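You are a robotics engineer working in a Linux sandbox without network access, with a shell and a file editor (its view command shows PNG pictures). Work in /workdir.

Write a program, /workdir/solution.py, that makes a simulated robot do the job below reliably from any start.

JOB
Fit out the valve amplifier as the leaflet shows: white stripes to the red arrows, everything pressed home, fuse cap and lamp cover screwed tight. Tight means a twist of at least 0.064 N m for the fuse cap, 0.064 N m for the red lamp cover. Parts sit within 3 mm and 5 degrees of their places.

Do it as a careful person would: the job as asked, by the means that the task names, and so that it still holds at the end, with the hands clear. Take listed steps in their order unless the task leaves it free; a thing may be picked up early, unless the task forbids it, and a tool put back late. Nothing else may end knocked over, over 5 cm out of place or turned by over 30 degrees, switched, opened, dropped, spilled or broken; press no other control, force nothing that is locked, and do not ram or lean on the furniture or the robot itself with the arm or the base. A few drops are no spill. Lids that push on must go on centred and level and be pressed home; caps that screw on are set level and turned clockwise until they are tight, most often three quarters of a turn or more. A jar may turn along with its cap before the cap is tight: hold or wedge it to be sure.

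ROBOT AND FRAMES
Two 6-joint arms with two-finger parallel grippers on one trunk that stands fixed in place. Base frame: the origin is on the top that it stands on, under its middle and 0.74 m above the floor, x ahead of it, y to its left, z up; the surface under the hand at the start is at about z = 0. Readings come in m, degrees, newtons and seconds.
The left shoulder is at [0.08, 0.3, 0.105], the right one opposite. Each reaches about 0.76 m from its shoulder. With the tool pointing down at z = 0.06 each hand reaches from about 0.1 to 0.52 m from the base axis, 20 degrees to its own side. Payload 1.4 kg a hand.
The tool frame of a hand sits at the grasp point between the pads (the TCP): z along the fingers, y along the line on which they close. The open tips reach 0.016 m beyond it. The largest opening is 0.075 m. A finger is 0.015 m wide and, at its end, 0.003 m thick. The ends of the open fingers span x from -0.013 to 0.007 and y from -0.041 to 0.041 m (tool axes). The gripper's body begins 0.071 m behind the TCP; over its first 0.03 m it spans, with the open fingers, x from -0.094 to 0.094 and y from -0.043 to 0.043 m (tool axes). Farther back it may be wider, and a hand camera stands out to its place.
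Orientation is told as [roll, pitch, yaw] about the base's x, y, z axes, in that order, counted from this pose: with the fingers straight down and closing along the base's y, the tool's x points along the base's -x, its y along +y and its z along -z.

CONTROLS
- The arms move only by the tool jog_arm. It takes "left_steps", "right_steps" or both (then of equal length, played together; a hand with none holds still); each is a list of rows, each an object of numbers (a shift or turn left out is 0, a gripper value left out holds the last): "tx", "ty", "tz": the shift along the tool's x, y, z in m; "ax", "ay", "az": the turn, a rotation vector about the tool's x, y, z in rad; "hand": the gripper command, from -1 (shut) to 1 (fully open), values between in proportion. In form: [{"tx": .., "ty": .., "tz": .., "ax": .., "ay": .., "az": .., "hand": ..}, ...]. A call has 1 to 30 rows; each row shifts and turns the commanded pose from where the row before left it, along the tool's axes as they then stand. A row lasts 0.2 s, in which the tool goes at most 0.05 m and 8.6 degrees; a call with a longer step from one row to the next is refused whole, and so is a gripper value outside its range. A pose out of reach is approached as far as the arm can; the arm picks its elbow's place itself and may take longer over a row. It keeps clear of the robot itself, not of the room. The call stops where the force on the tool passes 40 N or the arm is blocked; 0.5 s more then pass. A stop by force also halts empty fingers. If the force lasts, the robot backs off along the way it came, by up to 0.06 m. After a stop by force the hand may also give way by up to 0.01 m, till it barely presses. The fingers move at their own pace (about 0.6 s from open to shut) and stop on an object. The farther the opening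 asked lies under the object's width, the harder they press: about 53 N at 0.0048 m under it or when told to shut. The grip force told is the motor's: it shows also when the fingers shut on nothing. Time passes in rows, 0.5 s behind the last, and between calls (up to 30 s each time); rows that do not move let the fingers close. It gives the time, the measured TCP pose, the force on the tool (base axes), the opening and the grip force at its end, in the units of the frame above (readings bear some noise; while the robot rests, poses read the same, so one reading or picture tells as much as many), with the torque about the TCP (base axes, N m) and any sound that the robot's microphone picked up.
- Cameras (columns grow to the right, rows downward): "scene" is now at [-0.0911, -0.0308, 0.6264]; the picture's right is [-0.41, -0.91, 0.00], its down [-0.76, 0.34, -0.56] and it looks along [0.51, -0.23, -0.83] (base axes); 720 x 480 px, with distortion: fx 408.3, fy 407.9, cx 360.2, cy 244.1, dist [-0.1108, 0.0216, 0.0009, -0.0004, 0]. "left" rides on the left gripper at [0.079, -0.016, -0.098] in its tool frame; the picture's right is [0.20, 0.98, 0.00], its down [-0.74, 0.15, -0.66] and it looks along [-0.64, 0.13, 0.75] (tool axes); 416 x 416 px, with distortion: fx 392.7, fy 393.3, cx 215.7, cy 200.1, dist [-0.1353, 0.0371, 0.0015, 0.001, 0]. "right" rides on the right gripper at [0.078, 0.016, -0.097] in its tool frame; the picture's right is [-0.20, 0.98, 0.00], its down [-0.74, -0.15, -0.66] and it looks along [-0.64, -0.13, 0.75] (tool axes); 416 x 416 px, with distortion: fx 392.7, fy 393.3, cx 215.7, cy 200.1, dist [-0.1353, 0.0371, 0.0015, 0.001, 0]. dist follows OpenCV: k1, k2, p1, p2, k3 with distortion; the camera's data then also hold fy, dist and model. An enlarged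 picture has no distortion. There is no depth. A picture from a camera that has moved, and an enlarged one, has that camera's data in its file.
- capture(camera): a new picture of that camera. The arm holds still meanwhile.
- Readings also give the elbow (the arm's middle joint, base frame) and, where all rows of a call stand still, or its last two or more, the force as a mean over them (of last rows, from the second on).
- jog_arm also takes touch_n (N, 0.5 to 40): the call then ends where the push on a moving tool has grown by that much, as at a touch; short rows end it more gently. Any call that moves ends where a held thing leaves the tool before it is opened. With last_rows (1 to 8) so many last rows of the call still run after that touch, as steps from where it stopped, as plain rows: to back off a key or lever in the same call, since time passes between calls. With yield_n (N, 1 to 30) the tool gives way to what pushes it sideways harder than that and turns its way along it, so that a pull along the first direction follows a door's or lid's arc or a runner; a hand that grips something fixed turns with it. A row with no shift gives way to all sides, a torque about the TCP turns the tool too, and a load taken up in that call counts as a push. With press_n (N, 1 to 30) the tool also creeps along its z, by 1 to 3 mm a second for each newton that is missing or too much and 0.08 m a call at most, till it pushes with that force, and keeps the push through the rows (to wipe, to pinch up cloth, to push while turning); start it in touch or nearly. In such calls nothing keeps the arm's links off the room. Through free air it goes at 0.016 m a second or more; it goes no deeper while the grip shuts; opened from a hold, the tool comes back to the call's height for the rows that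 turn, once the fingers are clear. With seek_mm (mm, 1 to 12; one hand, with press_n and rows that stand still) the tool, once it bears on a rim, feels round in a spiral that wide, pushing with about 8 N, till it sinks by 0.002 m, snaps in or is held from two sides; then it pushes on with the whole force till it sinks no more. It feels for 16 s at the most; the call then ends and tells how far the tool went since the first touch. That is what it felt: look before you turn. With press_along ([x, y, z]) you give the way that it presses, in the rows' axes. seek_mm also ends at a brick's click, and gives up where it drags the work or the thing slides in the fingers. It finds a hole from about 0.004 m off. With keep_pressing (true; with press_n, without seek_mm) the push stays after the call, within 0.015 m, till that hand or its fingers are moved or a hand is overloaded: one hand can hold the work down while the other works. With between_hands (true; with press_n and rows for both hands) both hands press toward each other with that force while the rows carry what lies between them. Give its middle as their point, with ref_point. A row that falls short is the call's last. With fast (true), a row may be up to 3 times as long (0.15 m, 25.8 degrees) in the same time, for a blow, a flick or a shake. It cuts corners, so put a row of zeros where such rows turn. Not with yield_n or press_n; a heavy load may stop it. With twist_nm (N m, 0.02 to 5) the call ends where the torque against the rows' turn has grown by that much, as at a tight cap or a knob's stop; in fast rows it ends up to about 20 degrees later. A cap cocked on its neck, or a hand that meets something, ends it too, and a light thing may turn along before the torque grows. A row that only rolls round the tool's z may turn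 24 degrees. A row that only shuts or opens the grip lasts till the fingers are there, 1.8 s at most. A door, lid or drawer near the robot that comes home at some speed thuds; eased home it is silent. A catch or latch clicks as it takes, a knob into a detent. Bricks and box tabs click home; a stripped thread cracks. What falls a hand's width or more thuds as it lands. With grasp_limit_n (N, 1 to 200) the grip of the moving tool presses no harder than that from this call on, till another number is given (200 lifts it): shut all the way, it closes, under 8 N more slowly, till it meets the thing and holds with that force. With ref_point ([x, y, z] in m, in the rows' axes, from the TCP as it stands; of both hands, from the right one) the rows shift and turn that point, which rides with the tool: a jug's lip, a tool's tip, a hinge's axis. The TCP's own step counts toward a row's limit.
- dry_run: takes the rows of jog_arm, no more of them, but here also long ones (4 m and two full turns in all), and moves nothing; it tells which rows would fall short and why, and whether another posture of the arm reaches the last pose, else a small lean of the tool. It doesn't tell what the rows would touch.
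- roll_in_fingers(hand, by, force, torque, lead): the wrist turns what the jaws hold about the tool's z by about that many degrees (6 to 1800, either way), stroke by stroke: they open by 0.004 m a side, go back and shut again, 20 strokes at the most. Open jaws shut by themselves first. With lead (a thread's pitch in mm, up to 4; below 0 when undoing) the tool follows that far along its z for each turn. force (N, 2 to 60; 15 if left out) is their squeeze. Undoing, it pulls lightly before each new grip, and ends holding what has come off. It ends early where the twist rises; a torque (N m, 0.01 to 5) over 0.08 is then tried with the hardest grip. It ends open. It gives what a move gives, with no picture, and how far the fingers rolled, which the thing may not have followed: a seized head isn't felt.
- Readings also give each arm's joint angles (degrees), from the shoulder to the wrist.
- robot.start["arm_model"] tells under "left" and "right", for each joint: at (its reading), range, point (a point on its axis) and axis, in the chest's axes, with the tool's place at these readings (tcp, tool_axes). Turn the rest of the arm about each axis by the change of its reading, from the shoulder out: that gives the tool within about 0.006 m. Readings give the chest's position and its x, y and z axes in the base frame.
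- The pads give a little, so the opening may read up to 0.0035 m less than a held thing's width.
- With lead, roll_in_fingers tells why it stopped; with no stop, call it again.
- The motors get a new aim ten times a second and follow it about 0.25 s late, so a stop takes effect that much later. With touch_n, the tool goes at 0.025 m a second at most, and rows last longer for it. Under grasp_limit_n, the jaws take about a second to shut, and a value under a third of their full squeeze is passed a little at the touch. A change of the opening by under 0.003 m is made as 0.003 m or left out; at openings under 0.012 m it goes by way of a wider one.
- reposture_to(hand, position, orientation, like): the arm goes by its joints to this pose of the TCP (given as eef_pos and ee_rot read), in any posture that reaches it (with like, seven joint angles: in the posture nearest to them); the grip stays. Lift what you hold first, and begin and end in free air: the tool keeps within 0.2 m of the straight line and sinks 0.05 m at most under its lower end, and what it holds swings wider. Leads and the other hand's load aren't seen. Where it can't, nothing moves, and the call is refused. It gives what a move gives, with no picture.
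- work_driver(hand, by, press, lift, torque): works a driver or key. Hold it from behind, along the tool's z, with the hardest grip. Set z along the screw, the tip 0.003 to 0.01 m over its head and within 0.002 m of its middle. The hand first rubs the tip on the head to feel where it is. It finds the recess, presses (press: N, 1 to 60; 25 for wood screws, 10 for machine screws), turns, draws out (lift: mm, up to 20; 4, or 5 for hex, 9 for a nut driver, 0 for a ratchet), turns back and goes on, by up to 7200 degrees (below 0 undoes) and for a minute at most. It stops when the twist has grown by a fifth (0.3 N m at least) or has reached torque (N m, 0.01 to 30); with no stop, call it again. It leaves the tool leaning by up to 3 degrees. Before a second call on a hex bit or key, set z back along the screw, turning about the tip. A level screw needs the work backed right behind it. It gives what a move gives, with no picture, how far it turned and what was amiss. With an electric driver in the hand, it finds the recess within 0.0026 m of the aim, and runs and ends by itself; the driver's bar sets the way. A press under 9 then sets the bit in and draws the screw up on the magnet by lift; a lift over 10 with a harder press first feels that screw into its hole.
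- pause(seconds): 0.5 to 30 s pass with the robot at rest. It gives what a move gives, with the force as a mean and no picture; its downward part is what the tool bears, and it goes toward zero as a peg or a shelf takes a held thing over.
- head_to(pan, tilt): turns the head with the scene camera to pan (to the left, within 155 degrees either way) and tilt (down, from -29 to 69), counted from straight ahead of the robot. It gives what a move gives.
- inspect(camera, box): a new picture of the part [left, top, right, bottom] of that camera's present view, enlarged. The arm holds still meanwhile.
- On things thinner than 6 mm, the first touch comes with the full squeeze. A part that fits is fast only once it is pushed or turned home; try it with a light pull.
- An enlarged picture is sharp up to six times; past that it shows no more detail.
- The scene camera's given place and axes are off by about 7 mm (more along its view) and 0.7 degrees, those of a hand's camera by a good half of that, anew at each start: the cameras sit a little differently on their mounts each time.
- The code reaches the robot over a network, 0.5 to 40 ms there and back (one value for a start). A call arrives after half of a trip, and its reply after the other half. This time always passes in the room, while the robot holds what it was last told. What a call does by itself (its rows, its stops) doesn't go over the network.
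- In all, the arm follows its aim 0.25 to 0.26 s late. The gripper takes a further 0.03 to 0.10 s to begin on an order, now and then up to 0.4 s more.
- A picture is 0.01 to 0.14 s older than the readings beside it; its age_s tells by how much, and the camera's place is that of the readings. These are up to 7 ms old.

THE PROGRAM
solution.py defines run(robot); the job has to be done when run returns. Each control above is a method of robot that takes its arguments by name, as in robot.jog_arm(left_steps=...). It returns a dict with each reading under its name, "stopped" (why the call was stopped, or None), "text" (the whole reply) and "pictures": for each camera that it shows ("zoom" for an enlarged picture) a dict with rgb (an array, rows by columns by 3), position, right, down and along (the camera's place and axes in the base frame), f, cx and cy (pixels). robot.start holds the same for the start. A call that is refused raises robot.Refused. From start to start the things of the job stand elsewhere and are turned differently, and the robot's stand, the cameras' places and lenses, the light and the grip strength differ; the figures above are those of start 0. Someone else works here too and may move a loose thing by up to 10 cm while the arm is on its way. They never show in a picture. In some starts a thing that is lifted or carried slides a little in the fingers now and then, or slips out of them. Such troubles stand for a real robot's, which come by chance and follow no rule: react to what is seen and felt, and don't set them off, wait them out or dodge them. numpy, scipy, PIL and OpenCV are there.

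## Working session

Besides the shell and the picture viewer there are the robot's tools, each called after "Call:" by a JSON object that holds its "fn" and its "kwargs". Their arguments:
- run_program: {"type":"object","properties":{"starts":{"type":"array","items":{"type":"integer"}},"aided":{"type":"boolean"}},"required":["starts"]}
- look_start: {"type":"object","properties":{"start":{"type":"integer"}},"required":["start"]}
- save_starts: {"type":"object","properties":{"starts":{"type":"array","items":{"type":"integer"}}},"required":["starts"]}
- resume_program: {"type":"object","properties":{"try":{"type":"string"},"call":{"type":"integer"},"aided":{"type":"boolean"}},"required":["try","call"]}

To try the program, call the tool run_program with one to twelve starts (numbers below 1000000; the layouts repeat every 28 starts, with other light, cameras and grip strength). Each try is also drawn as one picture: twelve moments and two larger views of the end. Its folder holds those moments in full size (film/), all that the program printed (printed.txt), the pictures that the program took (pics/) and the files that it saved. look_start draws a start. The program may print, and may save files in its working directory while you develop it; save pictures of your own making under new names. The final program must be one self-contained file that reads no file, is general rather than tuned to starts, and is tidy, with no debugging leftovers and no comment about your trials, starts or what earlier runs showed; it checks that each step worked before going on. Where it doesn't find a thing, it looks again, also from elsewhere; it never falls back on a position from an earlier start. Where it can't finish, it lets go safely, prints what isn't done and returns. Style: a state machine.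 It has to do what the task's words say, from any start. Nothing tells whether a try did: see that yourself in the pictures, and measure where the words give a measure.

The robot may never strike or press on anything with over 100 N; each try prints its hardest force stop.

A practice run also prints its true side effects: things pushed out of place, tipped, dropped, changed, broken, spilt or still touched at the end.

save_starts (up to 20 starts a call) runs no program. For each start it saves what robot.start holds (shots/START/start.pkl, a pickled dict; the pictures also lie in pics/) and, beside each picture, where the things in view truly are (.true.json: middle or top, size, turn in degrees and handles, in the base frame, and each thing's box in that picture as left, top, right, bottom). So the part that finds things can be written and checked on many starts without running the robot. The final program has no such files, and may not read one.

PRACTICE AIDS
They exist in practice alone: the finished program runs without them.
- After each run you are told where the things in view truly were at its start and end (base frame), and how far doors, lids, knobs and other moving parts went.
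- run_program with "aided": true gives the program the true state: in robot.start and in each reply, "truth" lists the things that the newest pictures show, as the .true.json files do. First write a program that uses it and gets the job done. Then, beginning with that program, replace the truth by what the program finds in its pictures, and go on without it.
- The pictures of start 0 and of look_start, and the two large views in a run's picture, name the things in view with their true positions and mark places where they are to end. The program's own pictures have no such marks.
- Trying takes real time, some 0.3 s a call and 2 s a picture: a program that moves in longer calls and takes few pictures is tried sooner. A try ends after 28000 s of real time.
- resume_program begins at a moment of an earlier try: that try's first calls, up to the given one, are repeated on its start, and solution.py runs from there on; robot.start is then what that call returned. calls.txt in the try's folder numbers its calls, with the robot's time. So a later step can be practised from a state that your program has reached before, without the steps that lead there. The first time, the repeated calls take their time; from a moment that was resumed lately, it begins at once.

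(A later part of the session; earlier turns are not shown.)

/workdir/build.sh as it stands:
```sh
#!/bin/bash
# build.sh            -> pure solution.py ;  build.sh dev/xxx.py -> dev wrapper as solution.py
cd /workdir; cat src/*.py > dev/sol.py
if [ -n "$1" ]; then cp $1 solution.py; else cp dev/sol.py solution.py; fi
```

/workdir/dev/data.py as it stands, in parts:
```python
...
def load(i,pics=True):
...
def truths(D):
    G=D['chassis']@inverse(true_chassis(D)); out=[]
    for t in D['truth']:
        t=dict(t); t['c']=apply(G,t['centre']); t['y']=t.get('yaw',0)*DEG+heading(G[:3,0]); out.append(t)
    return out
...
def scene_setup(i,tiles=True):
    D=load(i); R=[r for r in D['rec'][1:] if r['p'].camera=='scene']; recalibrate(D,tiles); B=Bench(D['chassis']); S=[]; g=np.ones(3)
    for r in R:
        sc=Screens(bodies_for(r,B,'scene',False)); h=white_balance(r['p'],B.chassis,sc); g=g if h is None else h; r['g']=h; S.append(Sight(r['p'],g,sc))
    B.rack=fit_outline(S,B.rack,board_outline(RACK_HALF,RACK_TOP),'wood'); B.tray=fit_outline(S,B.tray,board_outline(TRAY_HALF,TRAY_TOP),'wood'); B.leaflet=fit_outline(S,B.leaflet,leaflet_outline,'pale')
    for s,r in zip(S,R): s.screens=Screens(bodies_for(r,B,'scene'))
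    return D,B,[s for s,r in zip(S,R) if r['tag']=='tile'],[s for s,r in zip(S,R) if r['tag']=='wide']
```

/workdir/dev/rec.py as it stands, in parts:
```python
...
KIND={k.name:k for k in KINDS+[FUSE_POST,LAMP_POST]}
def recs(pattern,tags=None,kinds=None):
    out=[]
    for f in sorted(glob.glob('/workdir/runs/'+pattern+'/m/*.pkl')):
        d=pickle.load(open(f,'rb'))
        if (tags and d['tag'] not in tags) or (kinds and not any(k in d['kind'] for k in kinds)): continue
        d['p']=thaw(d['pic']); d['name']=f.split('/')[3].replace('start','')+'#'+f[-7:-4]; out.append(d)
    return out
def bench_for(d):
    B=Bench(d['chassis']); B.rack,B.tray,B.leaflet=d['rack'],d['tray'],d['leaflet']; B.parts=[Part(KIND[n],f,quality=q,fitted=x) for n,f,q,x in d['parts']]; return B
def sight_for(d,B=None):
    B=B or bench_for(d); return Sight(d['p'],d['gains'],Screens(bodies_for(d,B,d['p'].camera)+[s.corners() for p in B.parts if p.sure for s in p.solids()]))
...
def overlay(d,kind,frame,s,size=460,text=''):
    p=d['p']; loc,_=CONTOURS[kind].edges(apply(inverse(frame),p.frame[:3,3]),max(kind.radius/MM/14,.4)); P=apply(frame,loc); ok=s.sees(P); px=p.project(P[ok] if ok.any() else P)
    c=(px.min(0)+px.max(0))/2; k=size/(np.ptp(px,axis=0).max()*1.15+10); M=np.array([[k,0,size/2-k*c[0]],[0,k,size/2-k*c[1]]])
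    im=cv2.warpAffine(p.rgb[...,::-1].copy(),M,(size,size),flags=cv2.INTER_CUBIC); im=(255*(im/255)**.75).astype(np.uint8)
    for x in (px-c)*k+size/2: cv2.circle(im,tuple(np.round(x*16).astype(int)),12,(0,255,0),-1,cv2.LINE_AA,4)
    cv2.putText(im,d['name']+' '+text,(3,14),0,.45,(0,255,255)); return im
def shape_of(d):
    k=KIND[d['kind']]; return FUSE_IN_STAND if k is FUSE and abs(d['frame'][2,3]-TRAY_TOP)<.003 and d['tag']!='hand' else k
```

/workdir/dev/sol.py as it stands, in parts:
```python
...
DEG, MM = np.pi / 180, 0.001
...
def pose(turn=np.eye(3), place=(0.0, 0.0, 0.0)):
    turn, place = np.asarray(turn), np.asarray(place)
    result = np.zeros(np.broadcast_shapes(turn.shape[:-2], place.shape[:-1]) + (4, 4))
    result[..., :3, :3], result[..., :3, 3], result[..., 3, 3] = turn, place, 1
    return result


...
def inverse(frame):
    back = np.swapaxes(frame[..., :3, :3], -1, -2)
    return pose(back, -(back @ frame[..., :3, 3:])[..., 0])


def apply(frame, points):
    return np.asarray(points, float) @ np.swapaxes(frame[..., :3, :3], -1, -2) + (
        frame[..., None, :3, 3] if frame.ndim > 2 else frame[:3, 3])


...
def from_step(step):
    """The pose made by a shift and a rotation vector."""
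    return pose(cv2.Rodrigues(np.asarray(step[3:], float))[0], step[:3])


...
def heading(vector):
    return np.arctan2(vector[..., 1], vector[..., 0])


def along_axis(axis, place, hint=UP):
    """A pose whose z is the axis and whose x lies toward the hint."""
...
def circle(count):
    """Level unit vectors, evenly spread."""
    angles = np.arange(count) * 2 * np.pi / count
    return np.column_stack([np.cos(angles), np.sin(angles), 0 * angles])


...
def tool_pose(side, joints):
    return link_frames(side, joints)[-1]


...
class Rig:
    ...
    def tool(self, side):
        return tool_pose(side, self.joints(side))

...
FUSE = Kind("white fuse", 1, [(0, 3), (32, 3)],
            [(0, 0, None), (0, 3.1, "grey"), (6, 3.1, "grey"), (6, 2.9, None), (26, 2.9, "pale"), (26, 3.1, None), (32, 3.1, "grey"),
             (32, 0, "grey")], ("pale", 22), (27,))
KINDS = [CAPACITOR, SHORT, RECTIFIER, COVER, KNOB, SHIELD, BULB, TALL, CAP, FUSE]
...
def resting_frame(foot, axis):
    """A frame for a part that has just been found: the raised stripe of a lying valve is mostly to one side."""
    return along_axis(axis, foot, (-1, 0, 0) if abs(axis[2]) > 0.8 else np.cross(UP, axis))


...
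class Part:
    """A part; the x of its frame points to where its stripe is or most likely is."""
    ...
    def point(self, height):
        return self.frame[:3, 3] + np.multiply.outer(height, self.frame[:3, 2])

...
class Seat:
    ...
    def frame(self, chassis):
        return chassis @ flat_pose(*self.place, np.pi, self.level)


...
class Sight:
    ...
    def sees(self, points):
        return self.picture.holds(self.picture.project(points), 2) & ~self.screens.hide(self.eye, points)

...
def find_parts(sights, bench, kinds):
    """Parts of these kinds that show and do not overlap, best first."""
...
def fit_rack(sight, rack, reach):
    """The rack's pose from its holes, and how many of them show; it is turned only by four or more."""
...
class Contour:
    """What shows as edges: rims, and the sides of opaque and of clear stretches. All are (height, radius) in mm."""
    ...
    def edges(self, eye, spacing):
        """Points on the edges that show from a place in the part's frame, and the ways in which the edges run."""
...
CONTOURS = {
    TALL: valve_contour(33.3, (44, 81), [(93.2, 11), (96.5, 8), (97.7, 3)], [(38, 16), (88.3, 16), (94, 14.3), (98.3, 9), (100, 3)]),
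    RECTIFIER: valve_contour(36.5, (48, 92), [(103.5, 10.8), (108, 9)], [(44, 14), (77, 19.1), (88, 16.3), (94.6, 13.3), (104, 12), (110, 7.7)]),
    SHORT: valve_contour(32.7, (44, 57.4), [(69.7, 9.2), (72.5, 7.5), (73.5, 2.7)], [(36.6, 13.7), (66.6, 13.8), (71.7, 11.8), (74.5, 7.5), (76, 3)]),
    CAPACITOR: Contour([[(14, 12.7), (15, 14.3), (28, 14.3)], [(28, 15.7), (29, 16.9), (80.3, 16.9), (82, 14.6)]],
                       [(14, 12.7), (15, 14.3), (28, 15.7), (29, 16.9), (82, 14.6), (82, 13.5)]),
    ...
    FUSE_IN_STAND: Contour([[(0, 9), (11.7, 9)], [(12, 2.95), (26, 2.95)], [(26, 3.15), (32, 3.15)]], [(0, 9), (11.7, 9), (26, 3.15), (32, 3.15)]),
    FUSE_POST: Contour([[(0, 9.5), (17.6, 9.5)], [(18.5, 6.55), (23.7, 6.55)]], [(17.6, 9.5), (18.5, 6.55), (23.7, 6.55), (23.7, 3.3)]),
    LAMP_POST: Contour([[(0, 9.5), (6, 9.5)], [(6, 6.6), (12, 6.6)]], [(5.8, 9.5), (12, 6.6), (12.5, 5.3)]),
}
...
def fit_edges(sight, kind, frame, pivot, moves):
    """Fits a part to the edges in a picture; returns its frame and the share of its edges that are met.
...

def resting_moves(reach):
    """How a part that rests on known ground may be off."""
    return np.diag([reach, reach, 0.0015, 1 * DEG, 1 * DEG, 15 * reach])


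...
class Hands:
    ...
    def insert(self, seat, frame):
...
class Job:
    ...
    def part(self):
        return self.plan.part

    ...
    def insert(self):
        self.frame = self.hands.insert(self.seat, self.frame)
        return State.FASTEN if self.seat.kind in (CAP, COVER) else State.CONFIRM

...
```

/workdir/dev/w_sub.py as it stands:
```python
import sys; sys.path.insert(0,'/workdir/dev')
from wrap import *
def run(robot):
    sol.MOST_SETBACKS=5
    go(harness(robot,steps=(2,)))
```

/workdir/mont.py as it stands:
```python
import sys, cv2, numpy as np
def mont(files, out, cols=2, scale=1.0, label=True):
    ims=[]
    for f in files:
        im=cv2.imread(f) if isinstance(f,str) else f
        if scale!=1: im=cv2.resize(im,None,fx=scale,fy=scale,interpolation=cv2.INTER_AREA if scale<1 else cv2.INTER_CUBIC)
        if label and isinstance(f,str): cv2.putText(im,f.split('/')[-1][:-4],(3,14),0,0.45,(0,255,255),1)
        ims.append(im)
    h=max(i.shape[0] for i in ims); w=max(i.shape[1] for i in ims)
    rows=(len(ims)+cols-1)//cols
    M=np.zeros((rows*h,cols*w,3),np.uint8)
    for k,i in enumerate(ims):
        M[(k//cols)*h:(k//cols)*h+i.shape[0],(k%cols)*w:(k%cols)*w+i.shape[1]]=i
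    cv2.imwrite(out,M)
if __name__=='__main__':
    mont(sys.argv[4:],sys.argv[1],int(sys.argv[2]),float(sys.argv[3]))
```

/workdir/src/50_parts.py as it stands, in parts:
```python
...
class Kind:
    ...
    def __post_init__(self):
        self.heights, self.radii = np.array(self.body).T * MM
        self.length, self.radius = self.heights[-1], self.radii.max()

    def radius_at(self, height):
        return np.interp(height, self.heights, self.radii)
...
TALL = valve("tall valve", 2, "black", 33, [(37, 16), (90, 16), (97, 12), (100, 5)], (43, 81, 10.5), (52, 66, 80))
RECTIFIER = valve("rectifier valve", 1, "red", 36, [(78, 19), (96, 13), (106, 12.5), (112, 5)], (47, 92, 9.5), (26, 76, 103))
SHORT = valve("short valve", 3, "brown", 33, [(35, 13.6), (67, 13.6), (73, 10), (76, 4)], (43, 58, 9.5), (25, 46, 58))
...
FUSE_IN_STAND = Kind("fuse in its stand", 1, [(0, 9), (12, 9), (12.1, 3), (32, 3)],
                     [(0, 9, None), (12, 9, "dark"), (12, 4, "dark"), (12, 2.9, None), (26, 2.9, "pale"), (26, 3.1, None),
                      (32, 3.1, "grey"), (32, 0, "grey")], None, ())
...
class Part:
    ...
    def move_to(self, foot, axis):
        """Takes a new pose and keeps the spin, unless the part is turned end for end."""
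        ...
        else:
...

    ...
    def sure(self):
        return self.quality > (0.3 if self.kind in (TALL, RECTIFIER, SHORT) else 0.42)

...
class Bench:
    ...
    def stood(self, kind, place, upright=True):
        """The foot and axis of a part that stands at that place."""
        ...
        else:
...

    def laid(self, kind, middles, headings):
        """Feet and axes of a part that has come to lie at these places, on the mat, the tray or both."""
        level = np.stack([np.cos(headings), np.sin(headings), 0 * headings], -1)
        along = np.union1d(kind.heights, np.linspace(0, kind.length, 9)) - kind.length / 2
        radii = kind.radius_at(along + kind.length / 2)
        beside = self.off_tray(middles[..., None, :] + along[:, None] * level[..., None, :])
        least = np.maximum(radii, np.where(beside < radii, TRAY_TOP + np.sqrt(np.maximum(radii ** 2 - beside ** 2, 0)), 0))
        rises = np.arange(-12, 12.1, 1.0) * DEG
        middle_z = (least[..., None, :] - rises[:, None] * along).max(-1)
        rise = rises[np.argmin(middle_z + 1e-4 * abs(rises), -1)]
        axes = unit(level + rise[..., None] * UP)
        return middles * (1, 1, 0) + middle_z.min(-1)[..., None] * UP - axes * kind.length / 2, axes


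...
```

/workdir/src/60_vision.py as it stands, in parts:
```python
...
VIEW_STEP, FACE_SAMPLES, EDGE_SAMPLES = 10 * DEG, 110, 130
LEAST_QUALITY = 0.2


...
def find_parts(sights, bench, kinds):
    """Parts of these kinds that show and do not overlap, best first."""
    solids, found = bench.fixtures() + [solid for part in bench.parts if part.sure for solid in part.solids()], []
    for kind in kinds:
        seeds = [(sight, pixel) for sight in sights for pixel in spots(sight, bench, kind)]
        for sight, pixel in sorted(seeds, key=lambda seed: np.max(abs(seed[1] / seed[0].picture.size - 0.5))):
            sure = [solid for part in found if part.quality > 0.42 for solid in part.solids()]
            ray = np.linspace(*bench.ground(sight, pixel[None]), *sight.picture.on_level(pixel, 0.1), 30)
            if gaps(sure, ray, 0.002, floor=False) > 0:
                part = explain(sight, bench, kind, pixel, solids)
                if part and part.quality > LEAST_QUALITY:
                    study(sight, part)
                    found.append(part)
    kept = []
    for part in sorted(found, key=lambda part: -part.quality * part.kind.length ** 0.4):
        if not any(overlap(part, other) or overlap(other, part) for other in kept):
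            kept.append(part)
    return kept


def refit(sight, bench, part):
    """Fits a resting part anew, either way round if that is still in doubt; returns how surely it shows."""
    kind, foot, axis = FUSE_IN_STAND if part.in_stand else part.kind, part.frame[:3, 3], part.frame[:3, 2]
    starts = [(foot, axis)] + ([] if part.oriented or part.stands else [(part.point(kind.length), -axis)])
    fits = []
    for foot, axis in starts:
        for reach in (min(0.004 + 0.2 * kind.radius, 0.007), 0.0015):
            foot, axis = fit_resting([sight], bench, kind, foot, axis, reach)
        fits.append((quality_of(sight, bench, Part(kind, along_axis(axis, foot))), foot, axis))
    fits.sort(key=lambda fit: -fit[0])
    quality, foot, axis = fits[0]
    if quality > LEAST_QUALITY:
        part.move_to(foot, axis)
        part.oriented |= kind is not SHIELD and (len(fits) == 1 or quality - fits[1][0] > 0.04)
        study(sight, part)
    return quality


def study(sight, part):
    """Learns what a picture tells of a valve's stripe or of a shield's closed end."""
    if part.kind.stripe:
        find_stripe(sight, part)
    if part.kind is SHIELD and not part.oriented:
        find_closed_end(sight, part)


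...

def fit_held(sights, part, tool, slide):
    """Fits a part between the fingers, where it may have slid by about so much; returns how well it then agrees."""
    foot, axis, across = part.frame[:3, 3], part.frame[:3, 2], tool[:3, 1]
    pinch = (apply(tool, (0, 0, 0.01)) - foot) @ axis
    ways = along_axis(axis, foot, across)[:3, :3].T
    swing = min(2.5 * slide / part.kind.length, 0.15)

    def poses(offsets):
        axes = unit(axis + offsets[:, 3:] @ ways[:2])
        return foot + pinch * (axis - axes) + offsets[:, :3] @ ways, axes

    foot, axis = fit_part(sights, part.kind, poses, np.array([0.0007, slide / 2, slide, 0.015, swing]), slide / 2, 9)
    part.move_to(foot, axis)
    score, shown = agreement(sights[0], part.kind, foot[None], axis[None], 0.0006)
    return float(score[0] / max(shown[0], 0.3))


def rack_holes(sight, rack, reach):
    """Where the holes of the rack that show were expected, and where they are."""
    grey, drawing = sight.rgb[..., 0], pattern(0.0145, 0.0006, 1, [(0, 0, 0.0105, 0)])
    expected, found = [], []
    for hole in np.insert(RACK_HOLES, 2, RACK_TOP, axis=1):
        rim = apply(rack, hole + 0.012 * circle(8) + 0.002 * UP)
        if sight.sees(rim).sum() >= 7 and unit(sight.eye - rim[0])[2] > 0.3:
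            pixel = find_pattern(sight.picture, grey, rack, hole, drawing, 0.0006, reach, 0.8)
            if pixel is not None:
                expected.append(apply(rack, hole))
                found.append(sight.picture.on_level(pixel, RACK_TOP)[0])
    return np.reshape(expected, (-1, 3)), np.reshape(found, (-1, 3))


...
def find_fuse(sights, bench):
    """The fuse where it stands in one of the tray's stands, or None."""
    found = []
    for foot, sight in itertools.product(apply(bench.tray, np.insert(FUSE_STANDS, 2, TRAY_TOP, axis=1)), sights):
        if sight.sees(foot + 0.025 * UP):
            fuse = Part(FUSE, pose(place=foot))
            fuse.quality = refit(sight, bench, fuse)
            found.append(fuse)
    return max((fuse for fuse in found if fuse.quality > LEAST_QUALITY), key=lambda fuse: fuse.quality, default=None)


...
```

View /tmp/a.png

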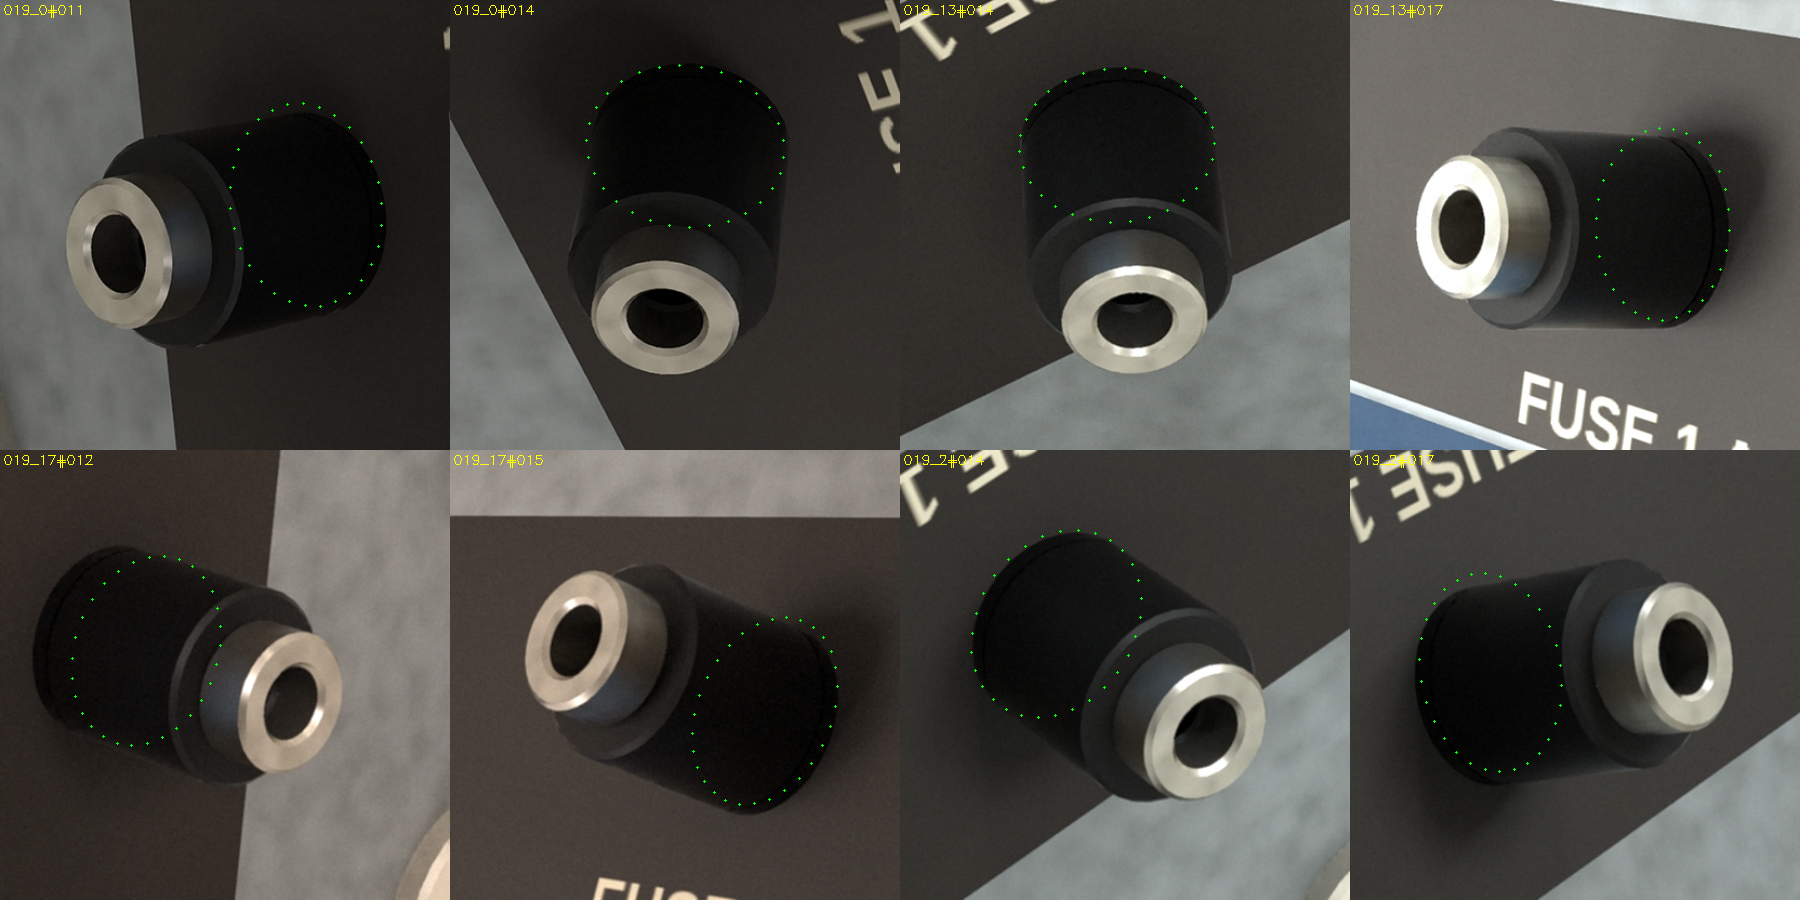

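```bash
cd /workdir; cat dev/data.py; ls -lt /tmp/w | head -20; cat /tmp/w/t9.py; cat dev/symb.py
```

```text
import sys,glob,pickle,time,warnings; sys.path.insert(0,'/workdir/dev'); sys.path.insert(0,'/workdir'); warnings.simplefilter('ignore')
from sol import *
from mont import mont
np.set_printoptions(precision=1,suppress=True,linewidth=200)
def thaw(d):
    p=Picture.__new__(Picture); p.__dict__.update(d); p.rgb=cv2.imdecode(d['rgb'],1); return p
def load(i,pics=True):
    f=[f for n in (14,15,16,17) for f in glob.glob(f'/workdir/runs/0{n}_start{i}/rec.pkl')][-1]
    D=pickle.load(open(f,'rb')); T={}
    for r in D['rec']:
        if pics: r['p']=thaw(r['pic'])
        for t in r['truth']:
            if 'centre' in t and not any(u['name']==t['name'] and np.linalg.norm(np.subtract(u['centre'],t['centre']))<.01 for u in T.values()): T[len(T)]=t
    D['truth']=list(T.values()); D['chassis']=D['rec'][-1]['chassis']; D['start']=pickle.load(open(f'/workdir/shots/{i}/start.pkl','rb'))
    return D
def true_chassis(D):
    t=[t for t in D['truth'] if t['name']=='amplifier chassis']
    if t: return flat_pose(*t[0]['centre'][:2],(t[0]['yaw']+90)*DEG)@pose(place=(-.0045,.002,0))
    return flat_pose(.3405,-.278,0)
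def truths(D):
    G=D['chassis']@inverse(true_chassis(D)); out=[]
    for t in D['truth']:
        t=dict(t); t['c']=apply(G,t['centre']); t['y']=t.get('yaw',0)*DEG+heading(G[:3,0]); out.append(t)
    return out
def draw(im,p,pts,col=(0,255,0),closed=True,k=1):
    px=p.project(pts)
    if px.min()>-3000: cv2.polylines(im,[np.round((px*k+(k-1)/2)*16).astype(np.int32)],closed,col,1,cv2.LINE_AA,4)
def bgr(p,k=1): return cv2.resize(p.rgb[...,::-1].copy(),None,fx=k,fy=k,interpolation=cv2.INTER_CUBIC)
def bodies_for(r,bench,cam,fx=True):
    b=[s.corners() for s in bench.fixtures()] if fx else [s.corners() for s in bench.fixtures()[:10]]
    for S in SIDES:
        if S!=cam: b+=[s.corners() for s in arm_solids(S,r['joints'][S])]
        b+=finger_corners(tool_pose(S,r['joints'][S]),r['width'][S])
    return b
def recalibrate(D,tiles=True):
    C=Calibration(D['start']); C.nominal_mount=D['mount']; C.state=D['state'].copy(); C.covariance=D['cov'].copy()
    R=[r for r in D['rec'] if r['p'].camera=='scene']
    if tiles:
        for r in R:
            if r['tag']=='wide': C.head_moved()
            elif r['tag']=='tile': r['n']=C.take_in(r['p'],Screens([]),.012)
    C.head_moved()
    for r in R: C.locate(r['p'])
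    D['chassis']=C.chassis; return C
def scene_setup(i,tiles=True):
    D=load(i); R=[r for r in D['rec'][1:] if r['p'].camera=='scene']; recalibrate(D,tiles); B=Bench(D['chassis']); S=[]; g=np.ones(3)
    for r in R:
        sc=Screens(bodies_for(r,B,'scene',False)); h=white_balance(r['p'],B.chassis,sc); g=g if h is None else h; r['g']=h; S.append(Sight(r['p'],g,sc))
    B.rack=fit_outline(S,B.rack,board_outline(RACK_HALF,RACK_TOP),'wood'); B.tray=fit_outline(S,B.tray,board_outline(TRAY_HALF,TRAY_TOP),'wood'); B.leaflet=fit_outline(S,B.leaflet,leaflet_outline,'pale')
    for s,r in zip(S,R): s.screens=Screens(bodies_for(r,B,'scene'))
    return D,B,[s for s,r in zip(S,R) if r['tag']=='tile'],[s for s,r in zip(S,R) if r['tag']=='wide']
total 207264
-rw-r--r-- 1 agent agent       672 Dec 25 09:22 v5.py
-rw-r--r-- 1 agent agent       467 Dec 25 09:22 v4.py
-rw-r--r-- 1 agent agent       200 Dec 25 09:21 c_blue_capacitor.pkl
-rw-r--r-- 1 agent agent      1355 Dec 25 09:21 o2
-rw-r--r-- 1 agent agent       411 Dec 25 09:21 c_short_valve.pkl
-rw-r--r-- 1 agent agent       376 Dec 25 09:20 c_rectifier_valve.pkl
-rw-r--r-- 1 agent agent       164 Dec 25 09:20 c_valve_shield.pkl
-rw-r--r-- 1 agent agent      1322 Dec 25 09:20 o1
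-rw-r--r-- 1 agent agent       129 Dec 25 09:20 c_fuse_in_its_stand.pkl
-rw-r--r-- 1 agent agent       355 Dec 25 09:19 c_tall_valve.pkl
-rw-r--r-- 1 agent agent       160 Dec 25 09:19 c_red_lamp_cover.pkl
-rw-r--r-- 1 agent agent       166 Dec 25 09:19 c_lamp_holder.pkl
-rw-r--r-- 1 agent agent       177 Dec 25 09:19 c_fuse_holder.pkl
-rw-r--r-- 1 agent agent       157 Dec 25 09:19 c_pilot_bulb.pkl
-rw-r--r-- 1 agent agent       103 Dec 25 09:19 c_fuse_cap.pkl
-rw-r--r-- 1 agent agent       157 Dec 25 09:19 c_cream_knob.pkl
-rw-r--r-- 1 agent agent      2215 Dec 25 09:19 ba.py
-rw-r--r-- 1 agent agent       624 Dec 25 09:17 v3.py
-rw-r--r-- 1 agent agent       564 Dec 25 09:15 v2.py
from data import *
import collections
res=pickle.load(open('tp.pkl','rb')); G=[];Gw=[];M=[];CL=[];BS=[]; cnt=collections.Counter()
for i in range(28):
    for t,r in res[i]: cnt[t['name'],'lie' if 30<t['tilt']<150 else ('up' if t['tilt']<30 else 'down'),t['foot_top_z'][0] if not 30<t['tilt']<150 else 0]+=1
for k in sorted(cnt): print(k,cnt[k])
for i in range(1,28,2):
    D,B,S,W=scene_setup(i)
    for t,r in res[i]:
        if not r or r['shown']<.9 or t['name']!='tall valve' or t['tilt']<30 or r['b'] not in(0,1,23): continue
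        s=S[r['j']]; side=unit(np.cross(r['axis'],s.eye-t['c']))
        f=lambda zs,rs:sample(s.rgb,s.picture.project(np.array([r['foot']+r['axis']*z+side*x*g for z in zs for x in rs for g in(1,-1)])))
        G+=list(f(np.arange(.04,.085,.004),(.0125,.0135))); M+=list(f(np.arange(.04,.085,.004),(.019,.02))); BS+=list(f(np.arange(.017,.031,.003),(0.002,.006,.01)))
    for s in S:
        P=apply(B.chassis,np.random.uniform(-.04,.04,(100,3))*(1,1,0)+(.095,.505,.04)); px=s.picture.project(P); CL+=list(sample(s.rgb,px)[s.picture.holds(px)])
for n,v in (('glass',G),('mat',M),('cloth',CL),('base',BS)):
    v=np.array(v); log=np.log(v+8); print(n,len(v),'a',np.percentile(log[:,0]-log[:,1],[10,25,50,75,90])*100,'b',np.percentile(log[:,2]-log[:,1],[10,25,50,75,90])*100,'l',np.percentile(v[:,1],[10,50,90]),np.median(v,0))
from data import *
KIND={k.name:k for k in KINDS}; LAY=pickle.load(open('/workdir/dev/layouts.pkl','rb'))
def bench_of(i):
    d=LAY[i]; B=Bench(d['chassis']); B.rack,B.tray,B.leaflet=d['rack'],d['tray'],d['leaflet']; B.parts=[Part(KIND[n],resting_frame(f[:3,3],f[:3,2]),stripe_seen=True) for n,f in d['parts']]
    return B,Calibration(pickle.load(open(f'/workdir/shots/{i}/start.pkl','rb')))
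def future(B,seats): return [s for seat in seats if not seat.done for s in Part(seat.kind,seat.frame(B.chassis)).solids()]
PO={s:PARK for s in SIDES}
def leg(B,C,p,seat,seats,may):
    pl=Plan(C,B,p,[seat],future(B,seats)); pk=pl.pick(may,PO)
    if not pk or pk.cost>HOPELESS: return ('NOPICK' if not pk else 'NOPLAN(seat %.1f)'%pl.to_seat.min())+str(apply(inverse(B.chassis),p.middle)[:2]*100),None
    grip=inverse(pk.tool)@p.frame; ch=next(pl.puts(pk.side,pk.opening,grip,may),None)
    if not ch: return 'NOPUT',None
    where,p.frame=ch; T=inverse(grip); lean=np.arctan2(-(spun(-heading(T[:3,1])-np.pi/2)@T)[0,2],-T[2,2])/DEG
    return '%s%s%.0f%s '%('!'*int(pk.cost>7),pk.side[0],lean,'S' if isinstance(where,Seat) else 'h' if where.hole else 's' if p.stands else 'l'),where
def exposed(B,C,p,seats):
    step=min(s.step for s in seats if s.kind is p.kind)
    before=[x for s in seats if not s.done and s.step<=step and not(s.kind is p.kind and sum(q.kind is p.kind and not q.done for q in seats)==1) for x in Part(s.kind,s.frame(B.chassis)).solids()]
    if gaps(before,p.middle+[[0,0,.05]],.09,floor=False)>.05: return False
    return Reaches(C,B.obstacles([p])+before,[rest_of(p)[0]],grasps_of(p.kind),.3).cost.min(initial=9)>1.1
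if __name__=='__main__':
  for i in map(int,sys.argv[1:]):
    B,C=bench_of(i); seats=leaflet_seats(); t0=time.time(); o=[]; legs=0
    for p in B.parts:
        if exposed(B,C,p,seats):
            t,w=leg(B,C,p,[s for s in seats if s.kind is p.kind][0],seats,False); legs+=1; o.append('*'+p.kind.name[:4]+':'+t.strip())
    for seat in seats:
        parts=[p for p in B.parts if p.kind is seat.kind and not p.fitted]
        if not parts: o.append('-'); continue
        picks=[Plan(C,B,p,[seat],future(B,seats)).pick(True,PO) for p in parts]
        k=min(range(len(parts)),key=lambda k:picks[k].cost if picks[k] else 99); p=parts[k]; txt=seat.kind.name.split()[0][:4]+seat.kind.name.split()[1][:2]+':'
        for n in range(6):
            t,where=leg(B,C,p,seat,seats,True); txt+=t; legs+=1
            if not isinstance(where,Rest): break
        else: txt+='LOOP'
        p.frame=seat.frame(B.chassis); p.fitted=seat.done=True; o.append(txt.strip())
    print(i,'legs',legs,'%.0fs'%(time.time()-t0),'|'.join(o),flush=True)
```

```bash
cd /workdir; python3 - <<'EOF'
s=open('src/65_edges.py').read()
s=s.replace("FUSE_POST: Contour([[(0, 9.5), (17.6, 9.5)], [(18.5, 6.55), (23.7, 6.55)]], [(17.6, 9.5), (18.5, 6.55), (23.7, 6.55), (23.7, 3.3)])",
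"FUSE_POST: Contour([[(0, 9.5), (19.1, 9.5)], [(20, 6.55), (25.2, 6.55)]], [(19.1, 9.5), (20, 6.55), (25.2, 6.55), (25.2, 3.3)])")
s=s.replace("LAMP_POST: Contour([[(0, 9.5), (6, 9.5)], [(6, 6.6), (12, 6.6)]], [(5.8, 9.5), (12, 6.6), (12.5, 5.3)])",
"LAMP_POST: Contour([[(0, 9.5), (7, 9.5)], [(7, 6.6), (13, 6.6)]], [(6.8, 9.5), (13, 6.6), (13.5, 5.3)])")
a=s.index('def resting_moves')
s=s[:a]+'''def fit_near(sight, kind, frame, pivot, moves, starts):
    """The best fit from the frame itself and from some starts, which are given as multiples of the moves."""
    fits = []
    for offsets in [np.zeros(len(moves)), *starts]:
        step = offsets @ moves
        start = pose(place=pivot) @ from_step(step) @ pose(place=-pivot) @ frame
        fitted, met = fit_edges(sight, kind, start, pivot + step[:3], moves)
        fits.append((met - 0.03 * offsets.any(), fitted, met))
    return max(fits, key=lambda fit: fit[0])[1:]


def resting_moves(reach):
    """How a part that rests on known ground may be off."""
    return np.diag([reach, reach, 0.0015, 1 * DEG, 1 * DEG, 15 * reach])
'''
open('src/65_edges.py','w').write(s)
EOF
./build.sh dev/w_sub.py
cat > /tmp/w/s1.py <<'EOF'
import sys; sys.path.insert(0,'/workdir/dev')
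from data import *
import sol
out=[]
for i in map(int,sys.argv[2:]):
    D,B,S,W=scene_setup(i); T=truths(D); t0=time.time()
    B.rack=max((fit_rack(s,B.rack,.008) for s in S),key=lambda f:f[1])[0]
    cands=[]; ex=sol.explain
    def spy(sight,bench,kind,pixel,solids):
        p=ex(sight,bench,kind,pixel,solids)
        if p and p.quality>.12: cands.append((sight,p,p.frame.copy(),p.quality))
        return p
    sol.explain=spy; kept=find_parts(S,B,[k for k in KINDS if k is not FUSE]); sol.explain=ex; t1=time.time()
    for s,p,F,cq in cands:
        k=p.kind; P=Part(k,F); tt=[t for t in T if t['name']==k.name]; d=min([np.linalg.norm(t['c']-P.middle) for t in tt],default=9)
        res=[]
        for flip in ([0] if P.stands else [0,1]):
            G=resting_frame(P.point(k.length),-F[:3,2]) if flip else F
            starts=np.pad(1.8*circle(4)[:,:2],((0,0),(0,4))) if k.length>.05 else []
            G,q=fit_near(s,k,G,P.middle,resting_moves(.003 if k.length>.05 else .002),starts); Q=Part(k,G)
            res.append((q,min([np.linalg.norm(t['c']-Q.middle) for t in tt],default=9),G))
        loc,_=CONTOURS[k].edges(apply(inverse(F),s.eye),1); 
        out.append(dict(i=i,kind=k.name,cq=cq,d=d,res=res,kept=p in kept,stands=P.stands,vis=s.sees(apply(F,loc)).mean(),j=S.index(s),F=F,nt=len(tt)))
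    print(i,len(cands),'%.1f %.1f'%(t1-t0,time.time()-t1),flush=True)
pickle.dump(out,open(sys.argv[1],'wb'))
EOF
cd /tmp/w; export OMP_NUM_THREADS=1 OPENBLAS_NUM_THREADS=1; python3 s1.py e1.pkl $(seq 0 2 27) > o1 2>&1 & python3 s1.py e2.pkl $(seq 1 2 27) > o2 2>&1; wait; tail -n 4 o1 o2
cat > s2.py <<'EOF'
import pickle,numpy as np
np.set_printoptions(precision=2,suppress=True,linewidth=200)
R=pickle.load(open('e1.pkl','rb'))+pickle.load(open('e2.pkl','rb'))
for k in sorted({r['kind'] for r in R}):
    X=[r for r in R if r['kind']==k]
    for r in X: r['q'],r['e'],_=max(r['res'],key=lambda x:x[0])
    tr=[r for r in X if min(r['e'],r['d'])<.012]; fa=[r for r in X if min(r['e'],r['d'])>=.012]
    P=lambda v,p=(2,10,50,90,98):np.percentile(v,p) if len(v) else ''
    print(k,len(tr),len(fa)); print('   true cq',P([r['cq'] for r in tr]),'q',P([r['q'] for r in tr]),'d',P([r['d']*1e3 for r in tr],(50,90)),'e',P([r['e']*1e3 for r in tr],(50,90)),'flipgap',P([abs(r['res'][0][0]-r['res'][1][0]) for r in tr if len(r['res'])>1],(10,50)),'flipped',sum(r['res'][-1][0]>r['res'][0][0] for r in tr))
    print('  false cq',P([r['cq'] for r in fa]),'q',P([r['q'] for r in fa]))
EOF
python3 s2.py
```

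```text
==> o1 <==
20 47 4.2 8.2
22 37 3.2 5.5
24 55 4.0 7.8
26 51 3.9 8.0

==> o2 <==
21 48 3.4 8.0
23 53 3.8 8.2
25 40 3.6 5.5
27 24 2.9 3.5
blue capacitor 62 2
   true cq [0.23 0.29 0.49 0.64 0.69] q [0.4  0.5  0.61 0.78 0.84] d [2.39 6.79] e [2.46 5.91] flipgap [0.14 0.36] flipped 0
  false cq [0.47 0.48 0.5  0.52 0.52] q [0.47 0.47 0.47 0.47 0.47]
cream knob 92 10
   true cq [0.28 0.35 0.69 0.75 0.78] q [0.45 0.65 0.72 0.8  0.87] d [2.22 5.94] e [2.34 6.19] flipgap [0.01 0.03] flipped 2
  false cq [0.14 0.14 0.17 0.54 0.69] q [0.32 0.33 0.39 0.78 0.8 ]
fuse cap 20 131
   true cq [0.42 0.47 0.55 0.62 0.67] q [0.62 0.65 0.73 0.82 0.84] d [3.32 5.75] e [2.81 5.41] flipgap  flipped 0
  false cq [0.12 0.13 0.16 0.26 0.31] q [0.19 0.25 0.33 0.4  0.46]
pilot bulb 21 2
   true cq [0.42 0.46 0.52 0.65 0.65] q [0.64 0.69 0.79 0.84 0.86] d [2.08 5.29] e [2.3  5.52] flipgap  flipped 0
  false cq [0.22 0.22 0.23 0.24 0.24] q [0.45 0.46 0.51 0.56 0.57]
rectifier valve 76 29
   true cq [0.21 0.29 0.35 0.41 0.44] q [0.5  0.52 0.64 0.7  0.74] d [3.02 8.52] e [2.54 7.86] flipgap [0.24 0.34] flipped 0
  false cq [0.14 0.15 0.19 0.28 0.37] q [0.13 0.14 0.18 0.29 0.48]
red lamp cover 24 66
   true cq [0.31 0.35 0.63 0.82 0.86] q [0.4  0.43 0.65 0.84 0.87] d [4.61 6.92] e [4.14 6.08] flipgap [0.03 0.26] flipped 5
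  false cq [0.12 0.15 0.25 0.35 0.4 ] q [0.28 0.32 0.38 0.46 0.54]
short valve 187 66
   true cq [0.25 0.33 0.38 0.44 0.48] q [0.47 0.52 0.59 0.65 0.68] d [2.46 6.52] e [1.6 6. ] flipgap [0.16 0.25] flipped 0
  false cq [0.15 0.17 0.2  0.27 0.3 ] q [0.14 0.15 0.19 0.39 0.44]
tall valve 192 74
   true cq [0.21 0.27 0.34 0.41 0.46] q [0.29 0.42 0.52 0.59 0.61] d [4.1  9.95] e [2.24 6.97] flipgap [0.08 0.19] flipped 47
  false cq [0.15 0.18 0.22 0.29 0.35] q [0.11 0.15 0.3  0.39 0.42]
valve shield 73 37
   true cq [0.16 0.37 0.66 0.77 0.81] q [0.29 0.65 0.78 0.85 0.89] d [3.22 7.23] e [2.83 7.33] flipgap [0.07 0.16] flipped 8
  false cq [0.13 0.15 0.2  0.35 0.37] q [0.15 0.2  0.29 0.44 0.53]
```

```bash
cd /workdir; python3 - <<'EOF'
s=open('src/65_edges.py').read()
a=s.index('def resting_moves')
s=s[:a]+'''def refit(sight, bench, part, reach=0.003):
    """Fits a resting part anew, either way round if that is still in doubt; returns how surely it shows."""
    kind, fits = FUSE_IN_STAND if part.in_stand else part.kind, []
    moves = np.diag([reach, reach, 0.0015, 1 * DEG, 1 * DEG, 0 if part.stands else reach / kind.length])
    for way in (1,) if part.oriented or part.stands else (1, -1):
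        start = along_axis(*bench.rested(part.kind, part.middle, way * part.frame[:3, 2])[::-1])
        fits.append(fit_near(sight, kind, start, part.middle, moves, np.pad(1.8 * circle(4), ((0, 0), (0, 3)))))
    fits.sort(key=lambda fit: -fit[1])
    frame, met = fits[0]
    if met > DOUBTFUL * part.kind.least:
        part.move_to(frame[:3, 3], frame[:3, 2])
        part.oriented |= met > part.kind.least and (len(fits) == 1 or met - fits[1][1] > 0.12)
        study(sight, part)
    return met


def fit_held(sight, part, tool):
    """Fits a part between the fingers, as it was or else as it has slid; returns the share of its edges that are met."""
    foot, axis = part.frame[:3, 3], part.frame[:3, 2]
    pinch = foot + axis * ((apply(tool, (0, 0, 0.01)) - foot) @ axis)
    ways = np.kron(np.eye(2), tool[:3, :3].T)
    still = np.array([0.0008, 0.0004, 0.0008, 0.7 * DEG, 1 * DEG, 0.7 * DEG])[:, None] * ways
    slid = np.array([0.003, 0.0005, 0.003, 1.5 * DEG, 5 * DEG, 1.5 * DEG])[:, None] * ways
    frame, met = fit_edges(sight, part.kind, part.frame, pinch, still)
    other, better = fit_near(sight, part.kind, part.frame, pinch, slid, 1.8 * np.vstack([np.eye(6)[::2], -np.eye(6)[::2]]))
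    if better > max(met + 0.05, DOUBTFUL * part.kind.least):
        frame, met = other, better
    if met > DOUBTFUL * part.kind.least:
        part.move_to(frame[:3, 3], frame[:3, 2])
    return met
'''
open('src/65_edges.py','w').write(s)

s=open('src/60_vision.py').read()
a=s.index('def refit('); b=s.index('def study(')
s=s[:a]+s[b:]
a=s.index('def fit_held('); b=s.index('def rack_holes(')
s=s[:a]+s[b:]
s=s.replace("LEAST_QUALITY = 0.2\n","LEAST_MATCH, DOUBTFUL = 0.2, 0.7\n")
s=s.replace("""                if part and part.quality > LEAST_QUALITY:
                    study(sight, part)
                    found.append(part)
""","""                if part and part.quality > LEAST_MATCH:
                    part.quality = min(refit(sight, bench, part, 0.1 * kind.radius + 0.0012), 2.2 * part.quality)
                    found += [part] * (part.quality > DOUBTFUL * kind.least)
""")
s=s.replace("for part in found if part.quality > 0.42 for","for part in found if part.quality > part.kind.least + 0.05 for")
s=s.replace("key=lambda part: -part.quality * part.kind.length ** 0.4)","key=lambda part: -part.quality / part.kind.least * part.kind.length ** 0.3)")
s=s.replace("""    return max((fuse for fuse in found if fuse.quality > LEAST_QUALITY), key=lambda fuse: fuse.quality, default=None)""",
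"""    return max((fuse for fuse in found if fuse.quality > DOUBTFUL * FUSE.least), key=lambda fuse: fuse.quality, default=None)""")
open('src/60_vision.py','w').write(s)

s=open('src/50_parts.py').read()
s=s.replace("""        self.length, self.radius = self.heights[-1], self.radii.max()
""","""        self.length, self.radius = self.heights[-1], self.radii.max()
        self.least = 0.42 if self.stripe else 0.55
""")
s=s.replace("return self.quality > (0.3 if self.kind in (TALL, RECTIFIER, SHORT) else 0.42)","return self.quality > self.kind.least")
s=s.replace('''    def laid(self, kind, middles, headings):''','''    def rested(self, kind, middle, axis):
        """The foot and axis with which a part rests that is about so."""
        return self.stood(kind, middle, axis[2] > 0) if abs(axis[2]) > 0.8 else self.laid(kind, middle, heading(axis))

    def laid(self, kind, middles, headings):''')
open('src/50_parts.py','w').write(s)
EOF
./build.sh dev/w_sub.py
cat > /tmp/w/v6.py <<'EOF'
import sys; sys.path.insert(0,'/workdir/dev')
from rec import *
ims=[]
for d in recs(sys.argv[1],[sys.argv[2]],sys.argv[3:]):
    k=KIND[d['kind']]; B=bench_for(d); s=sight_for(d,B); cam=d['p'].camera; P=Part(k,d['prior']); t=time.time()
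    if d['tag']=='hand': q=fit_held(s,P,tool_pose(cam,d['joints'][cam]))
    else: q=refit(s,B,P)
    e=(P.middle-d['truth'][0])*1000 if d['truth'] else ''
    txt='q%.2f %s'%(q,e); print(d['name'],d['kind'],txt,'moved',(P.middle-Part(k,d['prior']).middle)*1000,'%.0f'%(np.arccos(P.frame[:3,2]@d['prior'][:3,2])/DEG),'%.2fs'%(time.time()-t)); ims.append(overlay(d,shape_of(d),P.frame,s,310,txt))
mont(ims[:36],'/tmp/a.png',6)
EOF
rm /tmp/a.png; python3 /tmp/w/v6.py '018*' hand
```

```text
018_0#006 rectifier valve q0.60 [-5.5  2.2  4.9] moved [-2.5  0.8  4.9] 2 0.16s
018_0#007 rectifier valve q0.60 [-2.3  0.2  1.3] moved [-4.4  0.5  3.2] 2 0.16s
018_0#008 rectifier valve q0.57 [-1.6  0.8  0.3] moved [-4.4  0.6  1. ] 4 0.16s
018_0#009 rectifier valve q0.55 [-1.7 -0.2  0.4] moved [-4.2  0.1  0.5] 4 0.16s
018_2#007 rectifier valve q0.52 [-1.5  1.  -0.1] moved [-0.3  0.6 -0. ] 1 0.18s
018_2#008 rectifier valve q0.51 [-0.7  0.2 -0.8] moved [ 0.5  0.2 -0.3] 1 0.17s
018_2#009 rectifier valve q0.44 [-1.7  0.6 -0.1] moved [ 1.   0.  -0.7] 1 0.17s
018_2#010 rectifier valve q0.42 [-1.9  0.5 -0.6] moved [ 0.9 -0.3  0.2] 0 0.17s
018_2#011 rectifier valve q0.46 [-2.1  1.9 -0.5] moved [ 0.2 -1.3 -0.1] 2 0.18s
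018_2#012 rectifier valve q0.51 [-1.   0.6 -0.3] moved [ 6.1  3.3 -4.6] 3 0.17s
018_2#013 rectifier valve q0.50 [-1.4  1.5 -0.2] moved [ 6.5  2.2 -4. ] 12 0.18s
018_2#014 rectifier valve q0.46 [-1.1  0.6 -1. ] moved [5.1 1.  1.5] 10 0.16s
018_2#015 rectifier valve q0.44 [-0.9 -0.3 -1. ] moved [5.5 1.6 3. ] 10 0.16s
```

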